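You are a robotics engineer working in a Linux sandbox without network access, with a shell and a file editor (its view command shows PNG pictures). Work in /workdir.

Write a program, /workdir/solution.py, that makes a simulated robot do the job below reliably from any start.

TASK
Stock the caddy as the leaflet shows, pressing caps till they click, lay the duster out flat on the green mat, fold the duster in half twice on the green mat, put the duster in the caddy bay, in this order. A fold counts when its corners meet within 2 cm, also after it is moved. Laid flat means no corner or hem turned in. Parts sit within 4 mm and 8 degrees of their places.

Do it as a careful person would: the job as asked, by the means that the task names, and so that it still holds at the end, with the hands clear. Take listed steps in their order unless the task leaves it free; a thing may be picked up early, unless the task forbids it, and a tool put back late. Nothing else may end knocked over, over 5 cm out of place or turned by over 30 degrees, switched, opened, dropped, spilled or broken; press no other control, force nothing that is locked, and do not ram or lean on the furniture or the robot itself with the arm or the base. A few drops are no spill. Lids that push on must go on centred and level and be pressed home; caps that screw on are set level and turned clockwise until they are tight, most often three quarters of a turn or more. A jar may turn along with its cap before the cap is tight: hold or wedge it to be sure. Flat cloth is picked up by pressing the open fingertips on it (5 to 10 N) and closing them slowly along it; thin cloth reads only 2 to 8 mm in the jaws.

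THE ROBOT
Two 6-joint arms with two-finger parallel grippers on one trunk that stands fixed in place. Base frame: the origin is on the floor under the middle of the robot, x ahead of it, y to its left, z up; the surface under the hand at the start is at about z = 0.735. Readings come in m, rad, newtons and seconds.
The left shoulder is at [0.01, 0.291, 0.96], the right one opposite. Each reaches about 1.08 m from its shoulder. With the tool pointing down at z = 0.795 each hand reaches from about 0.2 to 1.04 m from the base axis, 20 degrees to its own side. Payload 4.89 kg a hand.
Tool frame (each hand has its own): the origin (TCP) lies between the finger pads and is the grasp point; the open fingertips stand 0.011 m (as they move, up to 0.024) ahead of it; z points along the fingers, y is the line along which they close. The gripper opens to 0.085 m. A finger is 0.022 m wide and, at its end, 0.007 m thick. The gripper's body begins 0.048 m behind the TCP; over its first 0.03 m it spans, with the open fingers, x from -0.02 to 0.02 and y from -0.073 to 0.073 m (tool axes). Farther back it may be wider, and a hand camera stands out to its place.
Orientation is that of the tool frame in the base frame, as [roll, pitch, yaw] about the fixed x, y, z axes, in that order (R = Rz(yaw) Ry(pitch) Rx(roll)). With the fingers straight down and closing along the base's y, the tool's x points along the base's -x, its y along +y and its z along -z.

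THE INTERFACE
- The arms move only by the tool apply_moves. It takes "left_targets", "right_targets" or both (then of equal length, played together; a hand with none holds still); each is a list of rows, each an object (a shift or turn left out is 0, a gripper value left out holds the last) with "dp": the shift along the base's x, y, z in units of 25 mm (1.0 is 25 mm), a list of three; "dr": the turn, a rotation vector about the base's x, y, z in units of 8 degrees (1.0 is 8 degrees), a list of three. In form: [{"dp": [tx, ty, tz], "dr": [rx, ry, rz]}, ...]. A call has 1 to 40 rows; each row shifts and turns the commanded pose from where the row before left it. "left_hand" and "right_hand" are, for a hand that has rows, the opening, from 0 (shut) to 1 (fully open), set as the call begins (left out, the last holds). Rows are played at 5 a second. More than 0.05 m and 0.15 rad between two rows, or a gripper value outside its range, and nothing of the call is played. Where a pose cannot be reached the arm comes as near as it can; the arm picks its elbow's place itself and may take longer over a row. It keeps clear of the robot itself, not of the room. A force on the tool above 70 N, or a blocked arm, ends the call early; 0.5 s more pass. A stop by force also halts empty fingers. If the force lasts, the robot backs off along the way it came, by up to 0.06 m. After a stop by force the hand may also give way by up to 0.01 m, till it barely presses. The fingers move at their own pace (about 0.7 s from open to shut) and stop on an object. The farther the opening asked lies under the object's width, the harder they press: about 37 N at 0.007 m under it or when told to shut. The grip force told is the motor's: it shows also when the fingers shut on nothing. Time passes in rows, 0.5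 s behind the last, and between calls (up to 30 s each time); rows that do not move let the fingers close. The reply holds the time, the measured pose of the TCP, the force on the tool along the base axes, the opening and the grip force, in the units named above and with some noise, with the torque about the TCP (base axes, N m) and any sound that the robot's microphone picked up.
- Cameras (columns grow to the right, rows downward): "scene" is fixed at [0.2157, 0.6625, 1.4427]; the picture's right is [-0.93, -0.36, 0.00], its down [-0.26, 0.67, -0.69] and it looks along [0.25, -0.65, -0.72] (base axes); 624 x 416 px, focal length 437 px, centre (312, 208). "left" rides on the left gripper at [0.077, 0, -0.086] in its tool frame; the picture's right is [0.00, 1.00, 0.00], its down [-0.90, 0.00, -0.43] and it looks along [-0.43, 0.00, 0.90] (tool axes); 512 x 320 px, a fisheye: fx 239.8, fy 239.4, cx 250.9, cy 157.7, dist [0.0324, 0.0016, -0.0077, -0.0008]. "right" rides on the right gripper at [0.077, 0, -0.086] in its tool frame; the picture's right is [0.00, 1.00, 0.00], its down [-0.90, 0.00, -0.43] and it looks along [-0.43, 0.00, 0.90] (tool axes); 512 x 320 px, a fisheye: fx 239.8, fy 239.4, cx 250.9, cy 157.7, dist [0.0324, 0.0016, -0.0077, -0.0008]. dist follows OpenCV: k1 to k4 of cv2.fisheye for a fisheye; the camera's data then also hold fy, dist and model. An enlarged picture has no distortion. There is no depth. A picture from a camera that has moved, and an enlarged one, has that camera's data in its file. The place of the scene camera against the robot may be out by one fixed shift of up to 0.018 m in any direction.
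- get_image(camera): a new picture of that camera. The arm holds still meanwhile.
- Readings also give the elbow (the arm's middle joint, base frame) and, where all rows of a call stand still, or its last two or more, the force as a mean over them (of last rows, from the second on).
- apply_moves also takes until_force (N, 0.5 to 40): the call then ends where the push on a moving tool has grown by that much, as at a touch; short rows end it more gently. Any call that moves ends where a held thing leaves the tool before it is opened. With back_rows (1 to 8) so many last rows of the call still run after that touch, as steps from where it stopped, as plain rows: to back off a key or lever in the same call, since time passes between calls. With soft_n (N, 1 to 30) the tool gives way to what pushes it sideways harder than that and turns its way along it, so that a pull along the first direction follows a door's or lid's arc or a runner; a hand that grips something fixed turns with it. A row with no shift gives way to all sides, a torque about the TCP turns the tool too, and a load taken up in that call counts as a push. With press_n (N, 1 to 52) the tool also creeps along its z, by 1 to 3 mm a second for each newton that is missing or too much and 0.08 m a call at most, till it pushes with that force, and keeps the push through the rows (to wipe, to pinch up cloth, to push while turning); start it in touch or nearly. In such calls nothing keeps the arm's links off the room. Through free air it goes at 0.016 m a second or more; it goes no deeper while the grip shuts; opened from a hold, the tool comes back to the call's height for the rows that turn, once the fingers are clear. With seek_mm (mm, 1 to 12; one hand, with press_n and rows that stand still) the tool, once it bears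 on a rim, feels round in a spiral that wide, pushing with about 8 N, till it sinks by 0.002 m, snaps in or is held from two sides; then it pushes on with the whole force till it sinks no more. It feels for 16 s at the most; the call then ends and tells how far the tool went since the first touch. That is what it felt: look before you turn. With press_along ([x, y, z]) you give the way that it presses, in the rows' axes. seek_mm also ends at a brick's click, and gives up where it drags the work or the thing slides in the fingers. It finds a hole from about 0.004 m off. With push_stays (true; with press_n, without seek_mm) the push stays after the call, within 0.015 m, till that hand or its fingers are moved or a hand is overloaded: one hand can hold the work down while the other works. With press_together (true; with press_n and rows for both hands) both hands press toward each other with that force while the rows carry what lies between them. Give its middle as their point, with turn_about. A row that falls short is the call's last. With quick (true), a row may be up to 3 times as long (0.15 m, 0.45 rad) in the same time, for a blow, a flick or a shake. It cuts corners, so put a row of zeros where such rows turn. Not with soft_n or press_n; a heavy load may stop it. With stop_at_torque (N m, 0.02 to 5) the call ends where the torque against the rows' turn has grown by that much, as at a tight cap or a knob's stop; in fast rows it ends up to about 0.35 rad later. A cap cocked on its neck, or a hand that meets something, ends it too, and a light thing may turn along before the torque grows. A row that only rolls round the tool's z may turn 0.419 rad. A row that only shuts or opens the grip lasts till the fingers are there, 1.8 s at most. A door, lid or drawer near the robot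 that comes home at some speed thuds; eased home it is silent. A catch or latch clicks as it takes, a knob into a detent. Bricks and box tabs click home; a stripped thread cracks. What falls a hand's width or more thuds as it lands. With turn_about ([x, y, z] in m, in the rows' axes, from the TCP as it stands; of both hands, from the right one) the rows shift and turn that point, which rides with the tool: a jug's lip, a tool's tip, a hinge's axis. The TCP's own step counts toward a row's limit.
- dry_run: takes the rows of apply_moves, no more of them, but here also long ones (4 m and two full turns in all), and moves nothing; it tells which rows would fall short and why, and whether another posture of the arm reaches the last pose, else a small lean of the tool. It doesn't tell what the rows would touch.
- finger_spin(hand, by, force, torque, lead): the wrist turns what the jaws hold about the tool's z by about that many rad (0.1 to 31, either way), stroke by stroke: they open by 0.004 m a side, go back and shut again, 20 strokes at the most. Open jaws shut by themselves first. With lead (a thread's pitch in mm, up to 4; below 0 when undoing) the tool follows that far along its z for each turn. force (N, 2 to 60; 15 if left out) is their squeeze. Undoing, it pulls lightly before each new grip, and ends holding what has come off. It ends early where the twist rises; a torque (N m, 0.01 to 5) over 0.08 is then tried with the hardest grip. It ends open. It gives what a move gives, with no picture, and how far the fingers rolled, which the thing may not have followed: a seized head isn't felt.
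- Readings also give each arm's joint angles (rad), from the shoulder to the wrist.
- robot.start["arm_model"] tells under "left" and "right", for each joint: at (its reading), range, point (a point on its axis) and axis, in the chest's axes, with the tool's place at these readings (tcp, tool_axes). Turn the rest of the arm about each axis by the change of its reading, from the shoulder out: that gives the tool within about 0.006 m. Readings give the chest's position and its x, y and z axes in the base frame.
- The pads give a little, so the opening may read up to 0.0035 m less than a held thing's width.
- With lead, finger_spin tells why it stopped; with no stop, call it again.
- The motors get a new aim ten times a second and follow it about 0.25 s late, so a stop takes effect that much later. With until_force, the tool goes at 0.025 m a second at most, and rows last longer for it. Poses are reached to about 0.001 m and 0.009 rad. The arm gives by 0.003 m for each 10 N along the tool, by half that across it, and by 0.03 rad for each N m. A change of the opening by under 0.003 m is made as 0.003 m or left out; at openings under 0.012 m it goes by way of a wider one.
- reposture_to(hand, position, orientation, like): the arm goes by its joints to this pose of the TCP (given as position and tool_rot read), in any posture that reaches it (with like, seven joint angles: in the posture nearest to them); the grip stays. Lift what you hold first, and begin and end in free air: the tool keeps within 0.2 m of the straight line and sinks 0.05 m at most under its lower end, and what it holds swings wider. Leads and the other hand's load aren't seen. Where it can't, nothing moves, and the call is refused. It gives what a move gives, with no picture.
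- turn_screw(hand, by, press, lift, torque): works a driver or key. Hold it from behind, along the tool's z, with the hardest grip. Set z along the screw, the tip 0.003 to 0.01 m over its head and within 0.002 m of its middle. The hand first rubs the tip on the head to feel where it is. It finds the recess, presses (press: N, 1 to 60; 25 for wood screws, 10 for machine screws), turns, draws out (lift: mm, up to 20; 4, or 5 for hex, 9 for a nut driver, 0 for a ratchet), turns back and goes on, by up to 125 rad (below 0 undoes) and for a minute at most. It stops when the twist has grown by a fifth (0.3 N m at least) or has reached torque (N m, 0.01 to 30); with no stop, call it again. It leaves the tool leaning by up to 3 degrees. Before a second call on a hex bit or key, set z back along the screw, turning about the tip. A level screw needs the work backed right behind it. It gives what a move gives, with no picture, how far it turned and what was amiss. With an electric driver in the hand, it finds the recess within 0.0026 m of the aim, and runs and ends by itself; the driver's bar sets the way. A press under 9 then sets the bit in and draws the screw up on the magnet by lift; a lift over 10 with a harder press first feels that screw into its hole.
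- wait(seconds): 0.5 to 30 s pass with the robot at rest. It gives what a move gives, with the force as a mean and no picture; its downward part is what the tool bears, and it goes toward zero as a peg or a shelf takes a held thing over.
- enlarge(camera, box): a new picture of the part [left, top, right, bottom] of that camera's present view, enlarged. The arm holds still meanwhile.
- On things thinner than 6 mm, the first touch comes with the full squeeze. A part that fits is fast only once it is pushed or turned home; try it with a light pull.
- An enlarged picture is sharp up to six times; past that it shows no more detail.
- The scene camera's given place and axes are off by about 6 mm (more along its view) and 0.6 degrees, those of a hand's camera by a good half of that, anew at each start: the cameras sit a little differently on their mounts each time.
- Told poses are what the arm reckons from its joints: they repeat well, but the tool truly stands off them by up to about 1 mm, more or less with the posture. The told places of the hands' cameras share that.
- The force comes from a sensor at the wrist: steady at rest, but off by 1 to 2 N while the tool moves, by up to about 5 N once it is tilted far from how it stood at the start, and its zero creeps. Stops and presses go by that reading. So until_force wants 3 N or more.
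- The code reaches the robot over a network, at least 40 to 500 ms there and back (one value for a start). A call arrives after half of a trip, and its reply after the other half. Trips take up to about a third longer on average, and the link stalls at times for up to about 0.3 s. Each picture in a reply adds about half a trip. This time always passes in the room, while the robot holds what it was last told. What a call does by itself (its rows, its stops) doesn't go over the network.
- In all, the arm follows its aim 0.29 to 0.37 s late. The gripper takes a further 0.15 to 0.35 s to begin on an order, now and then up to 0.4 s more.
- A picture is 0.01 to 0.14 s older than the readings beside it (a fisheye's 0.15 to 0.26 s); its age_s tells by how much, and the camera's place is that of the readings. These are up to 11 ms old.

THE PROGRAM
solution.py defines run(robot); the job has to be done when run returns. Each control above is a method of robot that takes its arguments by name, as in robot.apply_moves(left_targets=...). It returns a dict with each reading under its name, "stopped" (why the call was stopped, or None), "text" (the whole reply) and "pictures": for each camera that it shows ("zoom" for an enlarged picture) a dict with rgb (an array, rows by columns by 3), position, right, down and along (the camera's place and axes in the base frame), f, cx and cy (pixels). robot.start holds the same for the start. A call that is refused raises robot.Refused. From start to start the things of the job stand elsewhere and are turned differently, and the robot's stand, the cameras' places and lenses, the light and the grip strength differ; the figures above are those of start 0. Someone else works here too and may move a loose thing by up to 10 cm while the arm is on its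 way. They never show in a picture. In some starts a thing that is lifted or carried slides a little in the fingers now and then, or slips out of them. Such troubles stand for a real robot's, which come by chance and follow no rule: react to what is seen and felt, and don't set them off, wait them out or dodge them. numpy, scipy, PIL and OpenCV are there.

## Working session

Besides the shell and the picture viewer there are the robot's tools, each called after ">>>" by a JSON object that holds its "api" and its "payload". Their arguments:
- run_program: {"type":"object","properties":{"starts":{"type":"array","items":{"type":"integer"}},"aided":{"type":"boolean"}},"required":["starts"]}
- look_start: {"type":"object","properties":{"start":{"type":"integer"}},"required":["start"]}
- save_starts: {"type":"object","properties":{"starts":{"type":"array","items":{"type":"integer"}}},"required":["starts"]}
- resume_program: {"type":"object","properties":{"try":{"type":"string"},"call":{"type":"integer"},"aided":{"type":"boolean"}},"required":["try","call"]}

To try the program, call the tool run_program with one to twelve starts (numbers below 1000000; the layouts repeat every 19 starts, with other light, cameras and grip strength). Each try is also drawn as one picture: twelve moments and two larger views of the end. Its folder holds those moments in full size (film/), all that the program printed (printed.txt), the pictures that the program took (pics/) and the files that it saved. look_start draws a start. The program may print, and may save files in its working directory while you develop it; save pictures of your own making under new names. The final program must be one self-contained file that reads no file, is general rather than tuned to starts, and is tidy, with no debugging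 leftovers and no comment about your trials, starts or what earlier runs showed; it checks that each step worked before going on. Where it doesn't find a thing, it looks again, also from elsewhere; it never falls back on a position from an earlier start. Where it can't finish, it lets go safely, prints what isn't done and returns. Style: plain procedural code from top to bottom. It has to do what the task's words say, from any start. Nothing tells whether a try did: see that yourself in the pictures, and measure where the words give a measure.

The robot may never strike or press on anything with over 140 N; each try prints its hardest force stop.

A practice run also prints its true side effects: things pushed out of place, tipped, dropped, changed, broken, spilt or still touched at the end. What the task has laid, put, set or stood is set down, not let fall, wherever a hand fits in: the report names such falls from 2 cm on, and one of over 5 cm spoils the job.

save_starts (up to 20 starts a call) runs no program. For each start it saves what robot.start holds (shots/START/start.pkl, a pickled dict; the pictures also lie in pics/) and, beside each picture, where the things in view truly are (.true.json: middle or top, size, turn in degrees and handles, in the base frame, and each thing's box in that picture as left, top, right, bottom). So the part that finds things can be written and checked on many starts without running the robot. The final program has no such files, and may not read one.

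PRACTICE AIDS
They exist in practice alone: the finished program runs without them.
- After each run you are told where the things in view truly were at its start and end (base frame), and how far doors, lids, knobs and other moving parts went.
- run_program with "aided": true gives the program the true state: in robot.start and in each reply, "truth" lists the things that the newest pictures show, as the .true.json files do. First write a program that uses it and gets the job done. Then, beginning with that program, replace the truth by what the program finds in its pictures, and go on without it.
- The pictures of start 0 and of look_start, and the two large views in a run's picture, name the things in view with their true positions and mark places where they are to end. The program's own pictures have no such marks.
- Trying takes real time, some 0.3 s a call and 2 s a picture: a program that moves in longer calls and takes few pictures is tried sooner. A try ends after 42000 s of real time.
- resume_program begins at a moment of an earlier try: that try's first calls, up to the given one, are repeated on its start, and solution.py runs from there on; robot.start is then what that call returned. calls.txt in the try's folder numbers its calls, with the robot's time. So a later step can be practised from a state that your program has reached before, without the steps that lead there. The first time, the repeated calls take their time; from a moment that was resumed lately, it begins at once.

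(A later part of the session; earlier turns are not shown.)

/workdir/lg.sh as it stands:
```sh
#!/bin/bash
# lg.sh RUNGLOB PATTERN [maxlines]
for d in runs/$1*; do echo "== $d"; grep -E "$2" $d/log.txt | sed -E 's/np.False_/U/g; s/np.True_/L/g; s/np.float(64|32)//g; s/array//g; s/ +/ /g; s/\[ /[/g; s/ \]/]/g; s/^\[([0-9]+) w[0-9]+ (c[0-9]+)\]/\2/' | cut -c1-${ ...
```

>>> {"api": "run_program", "payload": {"starts": [114,116,117,118,119,120,123,124,127,130,131,132], "aided": true}}

```text
start 114: the program ran to its end; ended at 1504 s after 838 calls; force stops 0; side effects: none; picture: runs/091_start114/film.png
truly, at the start (base frame, m): cleaning caddy middle [0.417, -0.156, 0.748], turned -88.0 degrees; cleaner bottle middle [0.706, -0.31, 0.779], turned -120.0 degrees; swab tube middle [0.391, -0.35, 0.77], turned -94.0 degrees; dusting brush middle [0.513, -0.306, 0.775], turned -5.0 degrees; air blower middle [0.398, -0.481, 0.787], turned 50.0 degrees; bottle cap middle [0.591, -0.359, 0.747], turned 0.0 degrees; tube cap middle [0.521, -0.357, 0.745], turned -156.0 degrees; brush cap middle [0.323, -0.324, 0.749], turned 140.0 degrees; duster middle [0.694, -0.178, 0.755], its own corners [[0.612, -0.231, 0.739], [0.607, -0.146, 0.741], [0.744, -0.201, 0.755], [0.746, -0.27, 0.736]], 21% lying open; green mat top [0.458, 0.171, 0.737], turned -86.0 degrees; caddy bay top [0.393, -0.156, 0.741], turned -88.0 degrees; short antenna middle [0.628, -0.499, 0.784], turned 94.0 degrees; leaflet middle [0.796, 0.153, 0.868], turned -86.0 degrees; channel knob middle [0.46, -0.531, 0.745], turned 94.0 degrees; radio housing middle [0.563, -0.574, 0.795], turned -86.0 degrees; antenna holder middle [0.628, -0.499, 0.747], turned -86.0 degrees
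truly, at the end (base frame, m): cleaning caddy middle [0.419, -0.156, 0.748], turned -88.0 degrees; cleaner bottle middle [0.516, -0.078, 0.785], turned -83.0 degrees; swab tube middle [0.519, -0.126, 0.776], turned -14.0 degrees; dusting brush middle [0.52, -0.17, 0.781], turned 167.0 degrees; air blower middle [0.521, -0.221, 0.793], turned 175.0 degrees; bottle cap middle [0.516, -0.078, 0.826], turned 54.0 degrees; tube cap middle [0.519, -0.126, 0.807], turned -158.0 degrees; brush cap middle [0.52, -0.17, 0.807], turned 22.0 degrees; duster middle [0.413, -0.175, 0.745], its own corners [[0.339, -0.109, 0.755], [0.35, -0.101, 0.753], [0.344, -0.107, 0.754], [0.339, -0.11, 0.749]], 26% lying open; green mat top [0.458, 0.171, 0.737], turned -86.0 degrees; caddy bay top [0.394, -0.156, 0.741], turned -88.0 degrees; red tape gun middle [0.407, 0.482, 0.764], turned 14.0 degrees; radio housing middle [0.563, -0.574, 0.795], turned -86.0 degrees; short antenna middle [0.628, -0.499, 0.784], turned 94.0 degrees; channel knob middle [0.46, -0.531, 0.745], turned 94.0 degrees; spares carton right top flap middle [0.468, 0.703, 0.74], turned to -0.0 degrees (shut 90.0, open 0.0)
truly, parts that move: spares carton right top flap turns from 90 (shut) to 0 (open) degrees: -0 at the start, -0 to -0 on the way, -0 at the end; spares carton right wall turns from 90 (shut) to 0 (open) degrees: 2 at the start, 2 to 2 on the way, 2 at the end; spares carton back top flap turns from 90 (shut) to 0 (open) degrees: 0 at the start, 0 to 0 on the way, 0 at the end; spares carton back wall turns from 90 (shut) to 0 (open) degrees: 178 at the start, 178 to 178 on the way, 178 at the end

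start 116: the program ran to its end; ended at 1048 s after 688 calls; force stops 1, the hardest at 81 N; side effects: none; picture: runs/091_start116/film.png
truly, at the start (base frame, m): cleaning caddy middle [0.475, -0.072, 0.749], turned 140.0 degrees; cleaner bottle middle [0.577, -0.262, 0.779], turned 0.0 degrees; swab tube middle [0.833, -0.131, 0.77], turned 77.0 degrees; dusting brush middle [0.528, -0.29, 0.775], turned 178.0 degrees; air blower middle [0.412, -0.404, 0.787], turned 27.0 degrees; bottle cap middle [0.669, -0.326, 0.747], turned -144.0 degrees; tube cap middle [0.627, -0.388, 0.745], turned 21.0 degrees; brush cap middle [0.844, -0.256, 0.749], turned -104.0 degrees; duster middle [0.736, -0.087, 0.755], its own corners [[0.677, -0.132, 0.736], [0.651, -0.062, 0.756], [0.822, -0.056, 0.736], [0.803, -0.14, 0.743]], 23% lying open; green mat top [0.515, 0.222, 0.737], turned -85.0 degrees; caddy bay top [0.49, -0.053, 0.742], turned 140.0 degrees; leaflet middle [0.847, 0.241, 0.868], turned -86.0 degrees; short antenna middle [0.704, -0.443, 0.784], turned 95.0 degrees; radio housing middle [0.641, -0.519, 0.795], turned -85.0 degrees; channel knob middle [0.537, -0.479, 0.745], turned 95.0 degrees; antenna holder middle [0.704, -0.443, 0.747], turned -85.0 degrees
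truly, at the end (base frame, m): cleaning caddy middle [0.475, -0.072, 0.749], turned 140.0 degrees; cleaner bottle middle [0.467, -0.197, 0.785], turned 84.0 degrees; swab tube middle [0.431, -0.166, 0.776], turned -99.0 degrees; dusting brush middle [0.398, -0.138, 0.781], turned 138.0 degrees; air blower middle [0.358, -0.106, 0.793], turned 7.0 degrees; bottle cap middle [0.467, -0.198, 0.826], turned -89.0 degrees; tube cap middle [0.431, -0.166, 0.807], turned -9.0 degrees; brush cap middle [0.397, -0.138, 0.807], turned -127.0 degrees; duster middle [0.486, -0.075, 0.746], its own corners [[0.48, 0.024, 0.755], [0.468, 0.016, 0.758], [0.475, 0.023, 0.744], [0.472, 0.023, 0.745]], 26% lying open; green mat top [0.515, 0.222, 0.737], turned -85.0 degrees; caddy bay top [0.491, -0.053, 0.742], turned 140.0 degrees; red tape gun middle [0.455, 0.532, 0.764], turned 15.0 degrees; radio housing middle [0.641, -0.519, 0.795], turned -85.0 degrees; channel knob middle [0.537, -0.479, 0.745], turned 95.0 degrees; volume knob middle [0.515, -0.561, 0.743], turned 95.0 degrees; spares carton right wall middle [0.42, 0.745, 0.74], turned to 2.0 degrees (shut 90.0, open 0.0)
truly, parts that move: spares carton right wall turns from 90 (shut) to 0 (open) degrees: 2 at the start, 2 to 2 on the way, 2 at the end; spares carton right top flap turns from 90 (shut) to 0 (open) degrees: -0 at the start, -0 to -0 on the way, -0 at the end; spares carton back wall turns from 90 (shut) to 0 (open) degrees: 178 at the start, 178 to 178 on the way, 178 at the end; spares carton right bottom flap turns from 90 (shut) to 0 (open) degrees: -0 at the start, -0 to -0 on the way, -0 at the end; spares carton back top flap turns from 90 (shut) to 0 (open) degrees: 0 at the start, 0 to 0 on the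 way, 0 at the end
trying again: an arm ran into something

start 117: the program ran to its end; ended at 2321 s after 1423 calls; force stops 0; side effects: none; picture: runs/091_start117/film.png
truly, at the start (base frame, m): cleaning caddy middle [0.483, -0.076, 0.749], turned -8.0 degrees; cleaner bottle middle [0.679, -0.266, 0.779], turned 90.0 degrees; swab tube middle [0.621, -0.363, 0.77], turned -79.0 degrees; dusting brush middle [0.394, -0.436, 0.775], turned -48.0 degrees; air blower middle [0.46, -0.406, 0.787], turned -134.0 degrees; bottle cap middle [0.475, -0.286, 0.747], turned 101.0 degrees; tube cap middle [0.686, -0.358, 0.745], turned 106.0 degrees; brush cap middle [0.829, -0.255, 0.749], turned -89.0 degrees; duster middle [0.73, -0.116, 0.755], its own corners [[0.672, -0.162, 0.736], [0.645, -0.092, 0.756], [0.816, -0.084, 0.736], [0.798, -0.168, 0.743]], 23% lying open; green mat top [0.505, 0.19, 0.737], turned -84.0 degrees; caddy bay top [0.48, -0.1, 0.742], turned -8.0 degrees; radio housing middle [0.641, -0.549, 0.795], turned -84.0 degrees; short antenna middle [0.703, -0.472, 0.784], turned 96.0 degrees; channel knob middle [0.536, -0.51, 0.745], turned 96.0 degrees; antenna holder middle [0.703, -0.472, 0.747], turned -84.0 degrees; volume knob middle [0.515, -0.593, 0.743], turned 96.0 degrees
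truly, at the end (base frame, m): cleaning caddy middle [0.481, -0.077, 0.749], turned -7.0 degrees; cleaner bottle middle [0.419, 0.032, 0.787], turned 115.0 degrees; swab tube middle [0.467, 0.026, 0.778], turned -82.0 degrees; dusting brush middle [0.511, 0.02, 0.783], turned -42.0 degrees; air blower middle [0.561, 0.014, 0.795], turned -119.0 degrees; bottle cap middle [0.419, 0.031, 0.828], turned 46.0 degrees; tube cap middle [0.467, 0.025, 0.81], turned 103.0 degrees; brush cap middle [0.511, 0.02, 0.809], turned -97.0 degrees; duster middle [0.467, -0.081, 0.747], its own corners [[0.528, -0.16, 0.748], [0.529, -0.158, 0.742], [0.535, -0.151, 0.754], [0.53, -0.153, 0.747]], 27% lying open; green mat top [0.505, 0.19, 0.737], turned -84.0 degrees; caddy bay top [0.478, -0.101, 0.742], turned -7.0 degrees; red tape gun middle [0.441, 0.499, 0.764], turned 16.0 degrees; channel knob middle [0.536, -0.51, 0.745], turned 96.0 degrees; radio housing middle [0.641, -0.549, 0.795], turned -84.0 degrees; spares carton right wall middle [0.403, 0.712, 0.74], turned to 2.0 degrees (shut 90.0, open 0.0); spares carton right top flap middle [0.493, 0.722, 0.74], turned to -0.0 degrees (shut 90.0, open 0.0)
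truly, parts that move: spares carton right wall turns from 90 (shut) to 0 (open) degrees: 2 at the start, 2 to 2 on the way, 2 at the end; spares carton right top flap turns from 90 (shut) to 0 (open) degrees: -0 at the start, -0 to -0 on the way, -0 at the end; spares carton back wall turns from 90 (shut) to 0 (open) degrees: 178 at the start, 178 to 178 on the way, 178 at the end; spares carton back top flap turns from 90 (shut) to 0 (open) degrees: 0 at the start, 0 to 0 on the way, 0 at the end; spares carton right bottom flap turns from 90 (shut) to 0 (open) degrees: -0 at the start, -0 to -0 on the way, -0 at the end

start 118: the program ran to its end; ended at 1624 s after 1052 calls; force stops 0; side effects: none; picture: runs/091_start118/film.png
truly, at the start (base frame, m): cleaning caddy middle [0.434, -0.035, 0.749], turned 15.0 degrees; cleaner bottle middle [0.686, -0.258, 0.779], turned 174.0 degrees; swab tube middle [0.332, -0.275, 0.77], turned -112.0 degrees; dusting brush middle [0.371, -0.35, 0.775], turned -29.0 degrees; air blower middle [0.32, -0.519, 0.787], turned 99.0 degrees; bottle cap middle [0.538, -0.222, 0.747], turned 150.0 degrees; tube cap middle [0.356, -0.423, 0.745], turned 83.0 degrees; brush cap middle [0.609, -0.357, 0.749], turned -76.0 degrees; duster middle [0.669, -0.2, 0.757], its own corners [[0.614, -0.227, 0.736], [0.59, -0.154, 0.736], [0.736, -0.223, 0.748], [0.76, -0.273, 0.748]], 20% lying open; green mat top [0.465, 0.179, 0.737], turned -89.0 degrees; caddy bay top [0.44, -0.059, 0.742], turned 15.0 degrees; short antenna middle [0.6, -0.499, 0.784], turned 91.0 degrees; leaflet middle [0.794, 0.158, 0.868], turned -89.0 degrees; radio housing middle [0.531, -0.57, 0.795], turned -89.0 degrees; antenna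 holder middle [0.6, -0.499, 0.747], turned -89.0 degrees; channel knob middle [0.43, -0.522, 0.745], turned 91.0 degrees
truly, at the end (base frame, m): cleaning caddy middle [0.433, -0.036, 0.749], turned 15.0 degrees; cleaner bottle middle [0.335, 0.041, 0.788], turned 106.0 degrees; swab tube middle [0.381, 0.054, 0.778], turned -43.0 degrees; dusting brush middle [0.425, 0.066, 0.784], turned -2.0 degrees; air blower middle [0.473, 0.078, 0.796], turned 163.0 degrees; bottle cap middle [0.336, 0.041, 0.828], turned 169.0 degrees; tube cap middle [0.381, 0.054, 0.81], turned 159.0 degrees; brush cap middle [0.425, 0.065, 0.81], turned -89.0 degrees; duster middle [0.424, -0.04, 0.747], its own corners [[0.515, -0.082, 0.742], [0.513, -0.079, 0.744], [0.512, -0.091, 0.754], [0.513, -0.072, 0.753]], 26% lying open; green mat top [0.465, 0.179, 0.737], turned -89.0 degrees; caddy bay top [0.439, -0.06, 0.742], turned 15.0 degrees; radio housing middle [0.531, -0.57, 0.795], turned -89.0 degrees; red tape gun middle [0.429, 0.493, 0.764], turned 11.0 degrees; short antenna middle [0.6, -0.499, 0.784], turned 91.0 degrees; channel knob middle [0.43, -0.522, 0.745], turned 91.0 degrees; spares carton right top flap middle [0.501, 0.71, 0.74], turned to -0.0 degrees (shut 90.0, open 0.0)
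truly, parts that move: spares carton right top flap turns from 90 (shut) to 0 (open) degrees: -0 at the start, -0 to -0 on the way, -0 at the end; spares carton back top flap turns from 90 (shut) to 0 (open) degrees: 0 at the start, 0 to 0 on the way, 0 at the end; spares carton back wall turns from 90 (shut) to 0 (open) degrees: 178 at the start, 178 to 178 on the way, 178 at the end; spares carton right bottom flap turns from 90 (shut) to 0 (open) degrees: -0 at the start, -0 to -0 on the way, -0 at the end; spares carton back bottom flap turns from 90 (shut) to 0 (open) degrees: 0 at the start, 0 to 0 on the way, 0 at the end; spares carton right wall turns from 90 (shut) to 0 (open) degrees: 2 at the start, 2 to 2 on the way, 2 at the end

start 119: the program ran to its end; ended at 1947 s after 1080 calls; force stops 0; side effects: none; picture: runs/091_start119/film.png
truly, at the start (base frame, m): cleaning caddy middle [0.469, -0.051, 0.749], turned 176.0 degrees; cleaner bottle middle [0.514, -0.304, 0.779], turned -54.0 degrees; swab tube middle [0.421, -0.316, 0.77], turned -65.0 degrees; dusting brush middle [0.62, -0.139, 0.775], turned -63.0 degrees; air blower middle [0.795, -0.252, 0.787], turned 152.0 degrees; bottle cap middle [0.701, -0.278, 0.747], turned -35.0 degrees; tube cap middle [0.576, -0.314, 0.745], turned 58.0 degrees; brush cap middle [0.74, -0.373, 0.749], turned 121.0 degrees; duster middle [0.774, -0.116, 0.755], its own corners [[0.708, -0.15, 0.736], [0.695, -0.077, 0.756], [0.865, -0.1, 0.736], [0.831, -0.179, 0.743]], 23% lying open; green mat top [0.61, 0.227, 0.737], turned -94.0 degrees; caddy bay top [0.471, -0.027, 0.742], turned 176.0 degrees; channel knob middle [0.512, -0.468, 0.745], turned 86.0 degrees; short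 antenna middle [0.683, -0.461, 0.784], turned 86.0 degrees; radio housing middle [0.608, -0.525, 0.795], turned -94.0 degrees; antenna holder middle [0.683, -0.461, 0.747], turned -94.0 degrees; volume knob middle [0.476, -0.545, 0.743], turned 86.0 degrees
truly, at the end (base frame, m): cleaning caddy middle [0.469, -0.052, 0.749], turned 176.0 degrees; cleaner bottle middle [0.536, -0.157, 0.785], turned -35.0 degrees; swab tube middle [0.489, -0.154, 0.776], turned -123.0 degrees; dusting brush middle [0.445, -0.151, 0.781], turned -70.0 degrees; air blower middle [0.394, -0.148, 0.793], turned 101.0 degrees; bottle cap middle [0.536, -0.157, 0.826], turned -17.0 degrees; tube cap middle [0.489, -0.155, 0.807], turned 57.0 degrees; brush cap middle [0.445, -0.152, 0.807], turned -116.0 degrees; duster middle [0.457, -0.046, 0.746], its own corners [[0.537, 0.013, 0.749], [0.525, 0.016, 0.753], [0.533, 0.018, 0.744], [0.533, 0.016, 0.745]], 25% lying open; green mat top [0.61, 0.227, 0.737], turned -94.0 degrees; caddy bay top [0.471, -0.027, 0.742], turned 176.0 degrees; radio housing middle [0.608, -0.525, 0.795], turned -94.0 degrees; channel knob middle [0.512, -0.468, 0.745], turned 86.0 degrees; red tape gun middle [0.602, 0.542, 0.764], turned 6.0 degrees; volume knob middle [0.476, -0.545, 0.743], turned 86.0 degrees; short antenna middle [0.683, -0.461, 0.784], turned 86.0 degrees
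truly, parts that move: spares carton right bottom flap turns from 90 (shut) to 0 (open) degrees: -0 at the start, -0 to -0 on the way, -0 at the end; spares carton back bottom flap turns from 90 (shut) to 0 (open) degrees: 0 at the start, 0 to 0 on the way, 0 at the end; spares carton right wall turns from 90 (shut) to 0 (open) degrees: 2 at the start, 2 to 2 on the way, 2 at the end; spares carton back wall turns from 90 (shut) to 0 (open) degrees: 178 at the start, 178 to 178 on the way, 178 at the end; spares carton right top flap turns from 90 (shut) to 0 (open) degrees: -0 at the start, -0 to -0 on the way, -0 at the end; spares carton back top flap turns from 90 (shut) to 0 (open) degrees: 0 at the start, 0 to 0 on the way, 0 at the end

start 120: the program ran to its end; ended at 1047 s after 718 calls; force stops 4, the hardest at 166 N; side effects: none; picture: runs/091_start120/film.png
truly, at the start (base frame, m): cleaning caddy middle [0.45, 0.02, 0.749], turned 1.0 degrees; cleaner bottle middle [0.683, -0.187, 0.779], turned 134.0 degrees; swab tube middle [0.416, -0.159, 0.77], turned -113.0 degrees; dusting brush middle [0.42, -0.247, 0.775], turned 179.0 degrees; air blower middle [0.491, -0.188, 0.787], turned -41.0 degrees; bottle cap middle [0.605, -0.207, 0.747], turned 1.0 degrees; tube cap middle [0.619, -0.076, 0.745], turned 112.0 degrees; brush cap middle [0.729, -0.095, 0.749], turned 32.0 degrees; duster middle [0.709, 0.032, 0.755], its own corners [[0.651, -0.014, 0.736], [0.624, 0.056, 0.756], [0.795, 0.064, 0.736], [0.777, -0.02, 0.743]], 23% lying open; green mat top [0.484, 0.338, 0.737], turned -84.0 degrees; caddy bay top [0.45, -0.005, 0.742], turned 1.0 degrees; short antenna middle [0.683, -0.324, 0.784], turned 96.0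 degrees; radio housing middle [0.621, -0.401, 0.795], turned -84.0 degrees; antenna holder middle [0.683, -0.324, 0.747], turned -84.0 degrees; channel knob middle [0.516, -0.363, 0.745], turned 96.0 degrees; volume knob middle [0.495, -0.445, 0.743], turned 96.0 degrees
truly, at the end (base frame, m): cleaning caddy middle [0.457, -0.108, 0.748], turned 116.0 degrees; cleaner bottle middle [0.399, -0.219, 0.785], turned -166.0 degrees; swab tube middle [0.378, -0.176, 0.776], turned -120.0 degrees; dusting brush middle [0.358, -0.137, 0.781], turned -72.0 degrees; air blower middle [0.336, -0.092, 0.793], turned 63.0 degrees; bottle cap middle [0.399, -0.219, 0.826], turned 154.0 degrees; tube cap middle [0.378, -0.176, 0.807], turned -170.0 degrees; brush cap middle [0.358, -0.137, 0.807], turned 49.0 degrees; duster middle [0.511, 0.328, 0.738], its own corners [[0.354, 0.463, 0.745], [0.373, 0.177, 0.738], [0.668, 0.191, 0.746], [0.646, 0.48, 0.744]], 100% lying open; green mat top [0.484, 0.338, 0.737], turned -84.0 degrees; caddy bay top [0.479, -0.097, 0.741], turned 116.0 degrees; radio housing middle [0.621, -0.401, 0.795], turned -84.0 degrees; red tape gun middle [0.419, 0.647, 0.764], turned 16.0 degrees; volume knob middle [0.495, -0.445, 0.743], turned 96.0 degrees; channel knob middle [0.516, -0.363, 0.745], turned 96.0 degrees; short antenna middle [0.683, -0.324, 0.784], turned 96.0 degrees
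truly, parts that move: spares carton right top flap turns from 90 (shut) to 0 (open) degrees: -0 at the start, -0 to -0 on the way, -0 at the end; spares carton right bottom flap turns from 90 (shut) to 0 (open) degrees: -0 at the start, -0 to -0 on the way, -0 at the end; spares carton back top flap turns from 90 (shut) to 0 (open) degrees: 0 at the start, 0 to 0 on the way, 0 at the end; spares carton right wall turns from 90 (shut) to 0 (open) degrees: 2 at the start, 2 to 2 on the way, 2 at the end
trying again: an arm ran into something
trying again: an arm ran into something
trying again: an arm ran into something
trying again: an arm ran into something
not done: lay the duster flat, fold it twice and put it in the bay; put the caddy back; check the caddy - the duster won't come right

start 123: the program ran to its end; ended at 1999 s after 1068 calls; force stops 0; side effects: none; picture: runs/091_start123/film.png
truly, at the start (base frame, m): cleaning caddy middle [0.499, 0.014, 0.749], turned 22.0 degrees; cleaner bottle middle [0.436, -0.324, 0.779], turned 172.0 degrees; swab tube middle [0.665, -0.183, 0.77], turned -115.0 degrees; dusting brush middle [0.682, -0.348, 0.775], turned 102.0 degrees; air blower middle [0.781, -0.234, 0.787], turned -26.0 degrees; bottle cap middle [0.403, -0.267, 0.747], turned -64.0 degrees; tube cap middle [0.487, -0.407, 0.745], turned -170.0 degrees; brush cap middle [0.392, -0.182, 0.749], turned 173.0 degrees; duster middle [0.791, -0.118, 0.756], its own corners [[0.739, -0.153, 0.736], [0.708, -0.086, 0.736], [0.819, -0.141, 0.784], [0.84, -0.211, 0.736]], 20% lying open; green mat top [0.544, 0.23, 0.737], turned -86.0 degrees; caddy bay top [0.509, -0.009, 0.742], turned 22.0 degrees; radio housing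 middle [0.655, -0.513, 0.795], turned -86.0 degrees; short antenna middle [0.719, -0.438, 0.784], turned 94.0 degrees; channel knob middle [0.551, -0.471, 0.745], turned 94.0 degrees; leaflet middle [0.884, 0.216, 0.868], turned -86.0 degrees; antenna holder middle [0.719, -0.438, 0.747], turned -86.0 degrees
truly, at the end (base frame, m): cleaning caddy middle [0.501, 0.011, 0.749], turned 23.0 degrees; cleaner bottle middle [0.393, 0.075, 0.788], turned 105.0 degrees; swab tube middle [0.438, 0.093, 0.778], turned -102.0 degrees; dusting brush middle [0.479, 0.111, 0.784], turned 147.0 degrees; air blower middle [0.525, 0.13, 0.796], turned -65.0 degrees; bottle cap middle [0.394, 0.074, 0.828], turned -171.0 degrees; tube cap middle [0.438, 0.093, 0.81], turned -131.0 degrees; brush cap middle [0.479, 0.11, 0.81], turned 75.0 degrees; duster middle [0.493, 0.008, 0.747], its own corners [[0.583, -0.02, 0.758], [0.578, -0.032, 0.759], [0.588, -0.018, 0.748], [0.588, -0.017, 0.746]], 26% lying open; green mat top [0.544, 0.23, 0.737], turned -86.0 degrees; caddy bay top [0.51, -0.011, 0.742], turned 23.0 degrees; red tape gun middle [0.489, 0.541, 0.764], turned 14.0 degrees; channel knob middle [0.551, -0.471, 0.745], turned 94.0 degrees; radio housing middle [0.655, -0.513, 0.795], turned -86.0 degrees; volume knob middle [0.528, -0.553, 0.743], turned 94.0 degrees; spares carton right wall middle [0.459, 0.755, 0.74], turned to 2.0 degrees (shut 90.0, open 0.0)
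truly, parts that move: spares carton right wall turns from 90 (shut) to 0 (open) degrees: 2 at the start, 2 to 2 on the way, 2 at the end; spares carton right bottom flap turns from 90 (shut) to 0 (open) degrees: -0 at the start, -0 to -0 on the way, -0 at the end; spares carton back wall turns from 90 (shut) to 0 (open) degrees: 178 at the start, 178 to 178 on the way, 178 at the end; spares carton right top flap turns from 90 (shut) to 0 (open) degrees: -0 at the start, -0 to -0 on the way, -0 at the end; spares carton back top flap turns from 90 (shut) to 0 (open) degrees: 0 at the start, 0 to 0 on the way, 0 at the end; spares carton back bottom flap turns from 90 (shut) to 0 (open) degrees: 0 at the start, 0 to 0 on the way, 0 at the end

start 124: the program ran to its end; ended at 2736 s after 1360 calls; force stops 0; side effects: none; picture: runs/091_start124/film.png
truly, at the start (base frame, m): cleaning caddy middle [0.559, -0.126, 0.749], turned -173.0 degrees; cleaner bottle middle [0.831, -0.364, 0.779], turned -97.0 degrees; swab tube middle [0.428, -0.458, 0.77], turned 99.0 degrees; dusting brush middle [0.749, -0.344, 0.775], turned 35.0 degrees; air blower middle [0.669, -0.457, 0.787], turned 7.0 degrees; bottle cap middle [0.688, -0.343, 0.747], turned 108.0 degrees; tube cap middle [0.62, -0.521, 0.745], turned -6.0 degrees; brush cap middle [0.437, -0.565, 0.749], turned 157.0 degrees; duster middle [0.78, -0.197, 0.755], its own corners [[0.716, -0.236, 0.736], [0.698, -0.163, 0.756], [0.869, -0.175, 0.736], [0.841, -0.257, 0.743]], 23% lying open; green mat top [0.593, 0.134, 0.737], turned -91.0 degrees; caddy bay top [0.556, -0.102, 0.742], turned -173.0 degrees; channel knob middle [0.541, -0.566, 0.745], turned 89.0 degrees;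 radio housing middle [0.64, -0.617, 0.795], turned -91.0 degrees; short antenna middle [0.711, -0.548, 0.784], turned 89.0 degrees; antenna holder middle [0.711, -0.548, 0.747], turned -91.0 degrees; volume knob middle [0.51, -0.646, 0.743], turned 89.0 degrees
truly, at the end (base frame, m): cleaning caddy middle [0.514, -0.307, 0.748], turned -151.0 degrees; cleaner bottle middle [0.628, -0.358, 0.785], turned -93.0 degrees; swab tube middle [0.586, -0.381, 0.776], turned -174.0 degrees; dusting brush middle [0.547, -0.403, 0.781], turned 68.0 degrees; air blower middle [0.503, -0.428, 0.793], turned 52.0 degrees; bottle cap middle [0.628, -0.358, 0.826], turned 145.0 degrees; tube cap middle [0.586, -0.381, 0.807], turned 101.0 degrees; brush cap middle [0.547, -0.403, 0.807], turned 31.0 degrees; duster middle [0.566, 0.139, 0.738], its own corners [[0.423, 0.288, 0.738], [0.417, -0.003, 0.738], [0.708, -0.009, 0.748], [0.713, 0.28, 0.738]], 100% lying open; green mat top [0.593, 0.134, 0.737], turned -91.0 degrees; caddy bay top [0.502, -0.285, 0.741], turned -151.0 degrees; channel knob middle [0.541, -0.566, 0.745], turned 89.0 degrees; radio housing middle [0.64, -0.617, 0.795], turned -91.0 degrees; volume knob middle [0.51, -0.646, 0.743], turned 89.0 degrees; short antenna middle [0.711, -0.548, 0.784], turned 89.0 degrees
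truly, parts that move: spares carton right bottom flap turns from 90 (shut) to 0 (open) degrees: -0 at the start, -0 to -0 on the way, -0 at the end; spares carton back bottom flap turns from 90 (shut) to 0 (open) degrees: 0 at the start, 0 to 0 on the way, 0 at the end; spares carton right wall turns from 90 (shut) to 0 (open) degrees: 2 at the start, 2 to 2 on the way, 2 at the end; spares carton back wall turns from 90 (shut) to 0 (open) degrees: 178 at the start, 178 to 178 on the way, 178 at the end; spares carton right top flap turns from 90 (shut) to 0 (open) degrees: -0 at the start, -0 to -0 on the way, -0 at the end; spares carton back top flap turns from 90 (shut) to 0 (open) degrees: 0 at the start, 0 to 0 on the way, 0 at the end

start 127: the program ran to its end; ended at 1944 s after 1094 calls; force stops 0; side effects: none; picture: runs/091_start127/film.png
truly, at the start (base frame, m): cleaning caddy middle [0.543, 0.019, 0.749], turned -172.0 degrees; cleaner bottle middle [0.684, -0.173, 0.779], turned -92.0 degrees; swab tube middle [0.467, -0.287, 0.77], turned -89.0 degrees; dusting brush middle [0.835, -0.236, 0.775], turned 44.0 degrees; air blower middle [0.563, -0.196, 0.787], turned 171.0 degrees; bottle cap middle [0.6, -0.303, 0.747], turned -79.0 degrees; tube cap middle [0.436, -0.193, 0.745], turned -112.0 degrees; brush cap middle [0.824, -0.129, 0.749], turned 153.0 degrees; duster middle [0.834, -0.021, 0.755], its own corners [[0.775, -0.066, 0.736], [0.749, 0.004, 0.756], [0.92, 0.01, 0.736], [0.901, -0.074, 0.743]], 23% lying open; green mat top [0.612, 0.288, 0.737], turned -84.0 degrees; caddy bay top [0.54, 0.043, 0.742], turned -172.0 degrees; channel knob middle [0.636, -0.413, 0.745], turned 96.0 degrees; radio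 housing middle [0.74, -0.453, 0.795], turned -84.0 degrees; short antenna middle [0.803, -0.377, 0.784], turned 96.0 degrees; volume knob middle [0.614, -0.496, 0.743], turned 96.0 degrees; antenna holder middle [0.803, -0.377, 0.747], turned -84.0 degrees
truly, at the end (base frame, m): cleaning caddy middle [0.542, 0.019, 0.749], turned -173.0 degrees; cleaner bottle middle [0.628, -0.071, 0.785], turned -66.0 degrees; swab tube middle [0.581, -0.077, 0.776], turned -86.0 degrees; dusting brush middle [0.537, -0.083, 0.781], turned 53.0 degrees; air blower middle [0.488, -0.09, 0.793], turned 177.0 degrees; bottle cap middle [0.628, -0.071, 0.826], turned -68.0 degrees; tube cap middle [0.581, -0.077, 0.807], turned 156.0 degrees; brush cap middle [0.537, -0.083, 0.807], turned -69.0 degrees; duster middle [0.528, 0.033, 0.746], its own corners [[0.603, 0.098, 0.753], [0.594, 0.104, 0.751], [0.595, 0.106, 0.747], [0.583, 0.09, 0.749]], 27% lying open; green mat top [0.612, 0.288, 0.737], turned -84.0 degrees; caddy bay top [0.539, 0.044, 0.742], turned -173.0 degrees; red tape gun middle [0.551, 0.597, 0.764], turned 16.0 degrees; volume knob middle [0.614, -0.496, 0.743], turned 96.0 degrees; channel knob middle [0.636, -0.413, 0.745], turned 96.0 degrees; radio housing middle [0.74, -0.453, 0.795], turned -84.0 degrees; spares carton right bottom flap middle [0.427, 0.802, 0.74], turned to -0.0 degrees (shut 90.0, open 0.0)
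truly, parts that move: spares carton right bottom flap turns from 90 (shut) to 0 (open) degrees: -0 at the start, -0 to -0 on the way, -0 at the end; spares carton right wall turns from 90 (shut) to 0 (open) degrees: 2 at the start, 2 to 2 on the way, 2 at the end; spares carton back bottom flap turns from 90 (shut) to 0 (open) degrees: 0 at the start, 0 to 0 on the way, 0 at the end; spares carton back wall turns from 90 (shut) to 0 (open) degrees: 178 at the start, 178 to 178 on the way, 178 at the end; spares carton right top flap turns from 90 (shut) to 0 (open) degrees: -0 at the start, -0 to -0 on the way, -0 at the end; spares carton back top flap turns from 90 (shut) to 0 (open) degrees: 0 at the start, 0 to 0 on the way, 0 at the end

start 130: the program ran to its end; ended at 1149 s after 814 calls; force stops 0; side effects: none; picture: runs/091_start130/film.png
truly, at the start (base frame, m): cleaning caddy middle [0.445, -0.045, 0.749], turned -131.0 degrees; cleaner bottle middle [0.32, -0.412, 0.779], turned -7.0 degrees; swab tube middle [0.314, -0.276, 0.77], turned 110.0 degrees; dusting brush middle [0.401, -0.341, 0.775], turned -1.0 degrees; air blower middle [0.781, -0.395, 0.787], turned 36.0 degrees; bottle cap middle [0.494, -0.422, 0.747], turned -166.0 degrees; tube cap middle [0.39, -0.429, 0.745], turned 147.0 degrees; brush cap middle [0.514, -0.288, 0.749], turned -146.0 degrees; duster middle [0.692, -0.175, 0.754], its own corners [[0.586, -0.208, 0.748], [0.606, -0.134, 0.751], [0.77, -0.174, 0.736], [0.746, -0.242, 0.738]], 23% lying open; green mat top [0.533, 0.199, 0.737], turned -95.0 degrees; caddy bay top [0.427, -0.029, 0.742], turned -131.0 degrees; short antenna middle [0.596, -0.49, 0.784], turned 85.0 degrees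; radio housing middle [0.52, -0.553, 0.795], turned -95.0 degrees; antenna holder middle [0.596, -0.49, 0.747], turned -95.0 degrees; leaflet middle [0.86, 0.146, 0.868], turned -96.0 degrees; channel knob middle [0.425, -0.495, 0.745], turned 85.0 degrees
truly, at the end (base frame, m): cleaning caddy middle [0.445, -0.045, 0.749], turned -131.0 degrees; cleaner bottle middle [0.57, -0.054, 0.785], turned 71.0 degrees; swab tube middle [0.539, -0.091, 0.776], turned 146.0 degrees; dusting brush middle [0.51, -0.124, 0.781], turned 57.0 degrees; air blower middle [0.477, -0.163, 0.793], turned 94.0 degrees; bottle cap middle [0.571, -0.055, 0.826], turned 5.0 degrees; tube cap middle [0.539, -0.091, 0.807], turned -116.0 degrees; brush cap middle [0.51, -0.124, 0.807], turned 8.0 degrees; duster middle [0.429, -0.053, 0.746], its own corners [[0.418, 0.043, 0.744], [0.409, 0.041, 0.747], [0.419, 0.047, 0.748], [0.419, 0.045, 0.745]], 27% lying open; green mat top [0.533, 0.199, 0.737], turned -95.0 degrees; caddy bay top [0.427, -0.029, 0.742], turned -131.0 degrees; radio housing middle [0.52, -0.553, 0.795], turned -95.0 degrees; short antenna middle [0.596, -0.49, 0.784], turned 85.0 degrees; red tape gun middle [0.53, 0.514, 0.764], turned 5.0 degrees; channel knob middle [0.425, -0.495, 0.745], turned 85.0 degrees; antenna holder middle [0.596, -0.49, 0.747], turned -95.0 degrees
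truly, parts that move: spares carton right bottom flap turns from 90 (shut) to 0 (open) degrees: -0 at the start, -0 to -0 on the way, -0 at the end; spares carton right wall turns from 90 (shut) to 0 (open) degrees: 2 at the start, 2 to 2 on the way, 2 at the end; spares carton back bottom flap turns from 90 (shut) to 0 (open) degrees: 0 at the start, 0 to 0 on the way, 0 at the end; spares carton back wall turns from 90 (shut) to 0 (open) degrees: 178 at the start, 178 to 178 on the way, 178 at the end; spares carton right top flap turns from 90 (shut) to 0 (open) degrees: -0 at the start, -0 to -0 on the way, -0 at the end; spares carton back top flap turns from 90 (shut) to 0 (open) degrees: 0 at the start, 0 to 0 on the way, 0 at the end

start 131: the program ran to its end; ended at 1001 s after 666 calls; force stops 0; side effects: none; picture: runs/091_start131/film.png
truly, at the start (base frame, m): cleaning caddy middle [0.398, -0.019, 0.749], turned 88.0 degrees; cleaner bottle middle [0.714, -0.282, 0.779], turned 83.0 degrees; swab tube middle [0.416, -0.414, 0.77], turned -129.0 degrees; dusting brush middle [0.537, -0.311, 0.775], turned 71.0 degrees; air blower middle [0.318, -0.212, 0.787], turned 82.0 degrees; bottle cap middle [0.458, -0.338, 0.747], turned -114.0 degrees; tube cap middle [0.395, -0.359, 0.745], turned -69.0 degrees; brush cap middle [0.439, -0.263, 0.749], turned 38.0 degrees; duster middle [0.694, -0.183, 0.752], its own corners [[0.636, -0.195, 0.736], [0.607, -0.138, 0.744], [0.748, -0.204, 0.736], [0.76, -0.261, 0.738]], 23% lying open; green mat top [0.486, 0.192, 0.737], turned -90.0 degrees; caddy bay top [0.423, -0.019, 0.742], turned 88.0 degrees; radio housing middle [0.541, -0.559, 0.795], turned -90.0 degrees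; short antenna middle [0.611, -0.489, 0.784], turned 90.0 degrees; channel knob middle [0.441, -0.508, 0.745], turned 90.0 degrees; antenna holder middle [0.611, -0.489, 0.747], turned -90.0 degrees; volume knob middle [0.411, -0.588, 0.743], turned 90.0 degrees
truly, at the end (base frame, m): cleaning caddy middle [0.398, -0.019, 0.749], turned 88.0 degrees; cleaner bottle middle [0.296, -0.089, 0.785], turned 90.0 degrees; swab tube middle [0.297, -0.041, 0.777], turned -125.0 degrees; dusting brush middle [0.299, 0.004, 0.782], turned 162.0 degrees; air blower middle [0.301, 0.053, 0.795], turned 154.0 degrees; bottle cap middle [0.296, -0.089, 0.826], turned 4.0 degrees; tube cap middle [0.297, -0.041, 0.808], turned 10.0 degrees; brush cap middle [0.299, 0.003, 0.808], turned 88.0 degrees; duster middle [0.401, -0.028, 0.747], its own corners [[0.47, 0.039, 0.755], [0.47, 0.04, 0.757], [0.465, 0.043, 0.759], [0.468, 0.041, 0.744]], 25% lying open; green mat top [0.486, 0.192, 0.737], turned -90.0 degrees; caddy bay top [0.423, -0.019, 0.742], turned 88.0 degrees; radio housing middle [0.541, -0.559, 0.795], turned -90.0 degrees; red tape gun middle [0.455, 0.506, 0.764], turned 10.0 degrees; short antenna middle [0.611, -0.489, 0.784], turned 90.0 degrees; channel knob middle [0.441, -0.508, 0.745], turned 90.0 degrees; spares carton right wall middle [0.442, 0.721, 0.74], turned to 2.0 degrees (shut 90.0, open 0.0)
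truly, parts that move: spares carton right wall turns from 90 (shut) to 0 (open) degrees: 2 at the start, 2 to 2 on the way, 2 at the end; spares carton right top flap turns from 90 (shut) to 0 (open) degrees: -0 at the start, -0 to -0 on the way, -0 at the end; spares carton back wall turns from 90 (shut) to 0 (open) degrees: 178 at the start, 178 to 178 on the way, 178 at the end; spares carton right bottom flap turns from 90 (shut) to 0 (open) degrees: -0 at the start, -0 to -0 on the way, -0 at the end; spares carton back top flap turns from 90 (shut) to 0 (open) degrees: 0 at the start, 0 to 0 on the way, 0 at the end

start 132: the program ran to its end; ended at 2441 s after 1309 calls; force stops 0; side effects: none; picture: runs/091_start132/film.png
truly, at the start (base frame, m): cleaning caddy middle [0.57, -0.133, 0.748], turned -93.0 degrees; cleaner bottle middle [0.715, -0.275, 0.779], turned 90.0 degrees; swab tube middle [0.502, -0.428, 0.77], turned -87.0 degrees; dusting brush middle [0.557, -0.375, 0.775], turned 169.0 degrees; air blower middle [0.439, -0.301, 0.787], turned 75.0 degrees; bottle cap middle [0.619, -0.276, 0.747], turned -73.0 degrees; tube cap middle [0.701, -0.411, 0.745], turned -121.0 degrees; brush cap middle [0.628, -0.396, 0.749], turned 127.0 degrees; duster middle [0.822, -0.19, 0.757], its own corners [[0.784, -0.228, 0.736], [0.737, -0.176, 0.743], [0.84, -0.208, 0.796], [0.877, -0.29, 0.736]], 20% lying open; green mat top [0.653, 0.189, 0.737], turned -93.0 degrees; caddy bay top [0.545, -0.132, 0.741], turned -93.0 degrees; radio housing middle [0.672, -0.563, 0.795], turned -93.0 degrees; channel knob middle [0.575, -0.508, 0.745], turned 87.0 degrees; short antenna middle [0.745, -0.496, 0.784], turned 87.0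 degrees; volume knob middle [0.541, -0.587, 0.743], turned 87.0 degrees; antenna holder middle [0.745, -0.496, 0.747], turned -93.0 degrees
truly, at the end (base frame, m): cleaning caddy middle [0.57, -0.133, 0.748], turned -93.0 degrees; cleaner bottle middle [0.674, -0.065, 0.785], turned 85.0 degrees; swab tube middle [0.672, -0.114, 0.776], turned 6.0 degrees; dusting brush middle [0.67, -0.158, 0.781], turned -95.0 degrees; air blower middle [0.666, -0.208, 0.793], turned 139.0 degrees; bottle cap middle [0.674, -0.065, 0.826], turned -66.0 degrees; tube cap middle [0.672, -0.114, 0.807], turned 23.0 degrees; brush cap middle [0.67, -0.158, 0.807], turned 165.0 degrees; duster middle [0.557, -0.145, 0.745], its own corners [[0.492, -0.073, 0.751], [0.495, -0.069, 0.748], [0.49, -0.074, 0.75], [0.491, -0.073, 0.748]], 27% lying open; green mat top [0.653, 0.189, 0.737], turned -93.0 degrees; caddy bay top [0.545, -0.132, 0.741], turned -93.0 degrees; channel knob middle [0.575, -0.508, 0.745], turned 87.0 degrees; radio housing middle [0.672, -0.563, 0.795], turned -93.0 degrees; spares carton right bottom flap middle [0.543, 0.725, 0.74], turned to -0.0 degrees (shut 90.0, open 0.0); red tape gun middle [0.637, 0.504, 0.764], turned 7.0 degrees; volume knob middle [0.541, -0.587, 0.743], turned 87.0 degrees
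truly, parts that move: spares carton right bottom flap turns from 90 (shut) to 0 (open) degrees: -0 at the start, -0 to -0 on the way, -0 at the end; spares carton back bottom flap turns from 90 (shut) to 0 (open) degrees: 0 at the start, 0 to 0 on the way, 0 at the end; spares carton right wall turns from 90 (shut) to 0 (open) degrees: 2 at the start, 2 to 2 on the way, 2 at the end; spares carton back wall turns from 90 (shut) to 0 (open) degrees: 178 at the start, 178 to 178 on the way, 178 at the end; spares carton right top flap turns from 90 (shut) to 0 (open) degrees: -0 at the start, -0 to -0 on the way, -0 at the end; spares carton back top flap turns from 90 (shut) to 0 (open) degrees: 0 at the start, 0 to 0 on the way, 0 at the end
```

```bash
cd /workdir; python3 f3.py 091 | head -n -4; W=150 ./lg.sh 091 "TIPS|STOP.*limit" | cut -c1-170
```

```text
091_start114 ( -1, -1, 0) (  1,  1, 7) ( 12,-12, 2) (  5,  0,11) xy 17 3D 17 adj 17 17 strip [ 5 -1  6 -1] [10 18  3  2]
091_start114 (  0,  0, 0) (  0,  0, 6) (  7,-12, 3) (  2, -5, 5) xy 14 3D 14 adj 13 14 strip [ 5 -1  6 -1] [10 18  3  2]
091_start116 (  1, -2, 0) ( -1,  2, 2) (  6, -3, 9) ( -8,  3,12) xy 16 3D 16 adj 16 16 strip [-7  2 -4  2] [2 4 5 3]
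091_start116 (  1, -1, 0) ( -1,  1, 1) (  5, -5,11) ( -9,  0,14) xy 14 3D 17 adj 14 17 strip [-7  2 -4  2] [2 4 5 3]
091_start117 ( -6,-11, 1) (  6, 11, 0) (  8, 20,20) ( -8, 29,13) xy 41 3D 42 adj 41 42 strip [-5  0 -2 11] [ 0 22  7  5]
091_start117 (  2,  2, 0) ( -2, -2, 2) (  5, -2, 9) (-13,  2, 6) xy 18 3D 18 adj 18 18 strip [-8 11 -3 -6] [ 4  4 22  0]
091_start117 (  1,  2, 0) ( -1, -2, 2) ( -1,-10,14) (-19, -6,10) xy 22 3D 24 adj 22 24 strip [-8 11 -3 -6] [ 4  4 22  0]
091_start117 ( -2,  0, 0) (  2,  0, 4) ( -1,  2, 3) ( -8, 10, 4) xy 14 3D 14 adj 12 13 strip [11 -5  3  2] [ 0 10 16  6]
091_start117 (  0,  0, 0) (  0,  0, 6) ( -6,  0, 4) ( -7,  6,11) xy 10 3D 14 adj 9 14 strip [11 -5  3  2] [ 0 10 16  6]
091_start118 (  2,  0, 0) ( -2,  0, 2) ( 12, -3, 8) ( -4,  4, 8) xy 17 3D 17 adj 17 17 strip [-4 -1 -7 -3] [ 0  2 10  8]
091_start118 (  1,  0, 0) ( -1,  0, 2) (  9, -4,12) ( -7,  2,11) xy 18 3D 18 adj 18 18 strip [-4 -1 -7 -3] [ 0  2 10  8]
091_start119 (  1,  0, 0) ( -1,  0, 2) (  6, -2, 5) ( -9,  2,10) xy 15 3D 16 adj 15 16 strip [-4  2 -4 -2] [0 2 3 1]
091_start119 (  0,  1, 0) (  0, -1, 2) (  4, -4, 5) ( -8, -2,10) xy 12 3D 13 adj 12 13 strip [-4  2 -4 -2] [0 2 3 1]
091_start123 (  2,  1, 0) ( -2, -1, 6) (  4, -1,11) ( -7,  7, 7) xy 14 3D 14 adj 14 14 strip [-3  1 -5 -4] [0 7 1 0]
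091_start123 (  0, -1, 0) (  0,  1, 2) ( 12,-11,10) (  4,  1,12) xy 17 3D 19 adj 17 19 strip [ 9 -2  6  1] [4 5 2 0]
091_start123 ( -1,  0, 0) (  1,  0, 1) (  8,-15,13) (  0, -5,11) xy 17 3D 21 adj 16 20 strip [ 9 -2  6  1] [4 5 2 0]
091_start124 (  1,  0, 0) ( -1,  0, 4) (  2,  0,13) (-12, 10, 9) xy 18 3D 19 adj 18 19 strip [-5  0 -4 -2] [0 4 2 0]
091_start124 (  4,  3, 0) ( -4, -3, 3) ( -3, -7,12) (-22,  5, 8) xy 26 3D 27 adj 26 27 strip [-5  0 -4 -2] [0 4 2 0]
091_start127 (  5,  7, 0) ( -5, -7, 1) ( 19,  3, 2) (  9,  9, 0) xy 26 3D 26 adj 26 26 strip [  0   3 -10 -18] [ 3 12 14 12]
091_start127 (  6,  8, 0) ( -6, -8, 2) ( 13,  1, 6) (  4,  6, 5) xy 21 3D 22 adj 21 22 strip [  0   3 -10 -18] [ 3 12 14 12]
091_start130 (  0, -1, 0) (  0,  1, 1) (  7,  0, 6) ( -5,  6, 3) xy 14 3D 15 adj 14 15 strip [-3  1  5  3] [ 0  9 12 10]
091_start130 (  0,  0, 0) (  0,  0, 2) (  2,  2, 4) ( -8,  6, 3) xy 11 3D 11 adj 11 11 strip [-3  1  5  3] [ 0  9 12 10]
091_start131 ( -1, -1, 0) (  1,  1,12) (  1,  0,13) ( -2,  4,19) xy 5 3D 19 adj 5 19 strip [ 3 -2  4  0] [ 0 16  2  0]
091_start131 ( -1,  0, 0) (  1,  0,11) (  1,  0,13) ( -5,  2,15) xy 6 3D 15 adj 6 15 strip [ 3 -2  4  0] [ 0 16  2  0]
091_start132 (  8,  8, 0) ( -8, -8, 4) ( 12,  5, 6) (  0, 15, 7) xy 24 3D 24 adj 23 23 strip [ -2   3 -17 -15] [ 0 11  7  5]
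091_start132 (  0, -1, 1) (  0,  1, 3) (  4, -4, 0) (  2,  2, 4) xy 7 3D 8 adj 7 8 strip [4 0 2 0] [ 5  7 10  8]
091_start132 (  0,  0, 0) (  0,  0, 2) (  4, -4, 0) (  1, -1, 3) xy 7 3D 7 adj 7 7 strip [4 0 2 0] [ 5  7 10  8]
== runs/091_start114
c751 TIPS 19.3
c790 TIPS 14.0
== runs/091_start116
c514 STOP stopped in row 1 (left hand): the force on the tool passed its limit at 81 N (the readings are from after the stop); the commanded pose is n
c602 TIPS 17.0
c641 TIPS 13.7
== runs/091_start117
c627 FORCED TIPS 24.2
c627 TIPS 38.7
c920 TIPS 11.5
c959 TIPS 25.9
c1334 TIPS 15.4
c1373 TIPS 13.6
== runs/091_start118
c963 TIPS 18.0
c1002 TIPS 17.7
== runs/091_start119
c945 TIPS 12.1
c984 TIPS 13.9
== runs/091_start120
c711 STOP stopped in row 1 (left hand): the force on the tool passed its limit at 164 N (the readings are from after the stop); the commanded pose is 
c712 STOP stopped in row 1 (left hand): the force on the tool passed its limit at 166 N (the readings are from after the stop); the commanded pose is 
c713 STOP stopped in row 1 (left hand): the force on the tool passed its limit at 118 N (the readings are from after the stop); the commanded pose is 
c714 STOP stopped in row 1 (left hand): the force on the tool passed its limit at 99 N (the readings are from after the stop); the commanded pose is n
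== runs/091_start123
c589 FORCED TIPS 12.2
c589 TIPS 34.0
c979 TIPS 18.1
c1018 TIPS 3.4
== runs/091_start124
c774 TIPS 19.0
c813 TIPS 28.7
== runs/091_start127
c1007 TIPS 13.5
c1047 TIPS 10.3
== runs/091_start130
c727 TIPS 15.9
c766 TIPS 13.6
== runs/091_start131
c570 TIPS 2.3
c609 TIPS 10.4
== runs/091_start132
c662 FORCED TIPS 15.4
c662 TIPS 32.2
c1222 TIPS 8.2
c1261 TIPS 9.7
```

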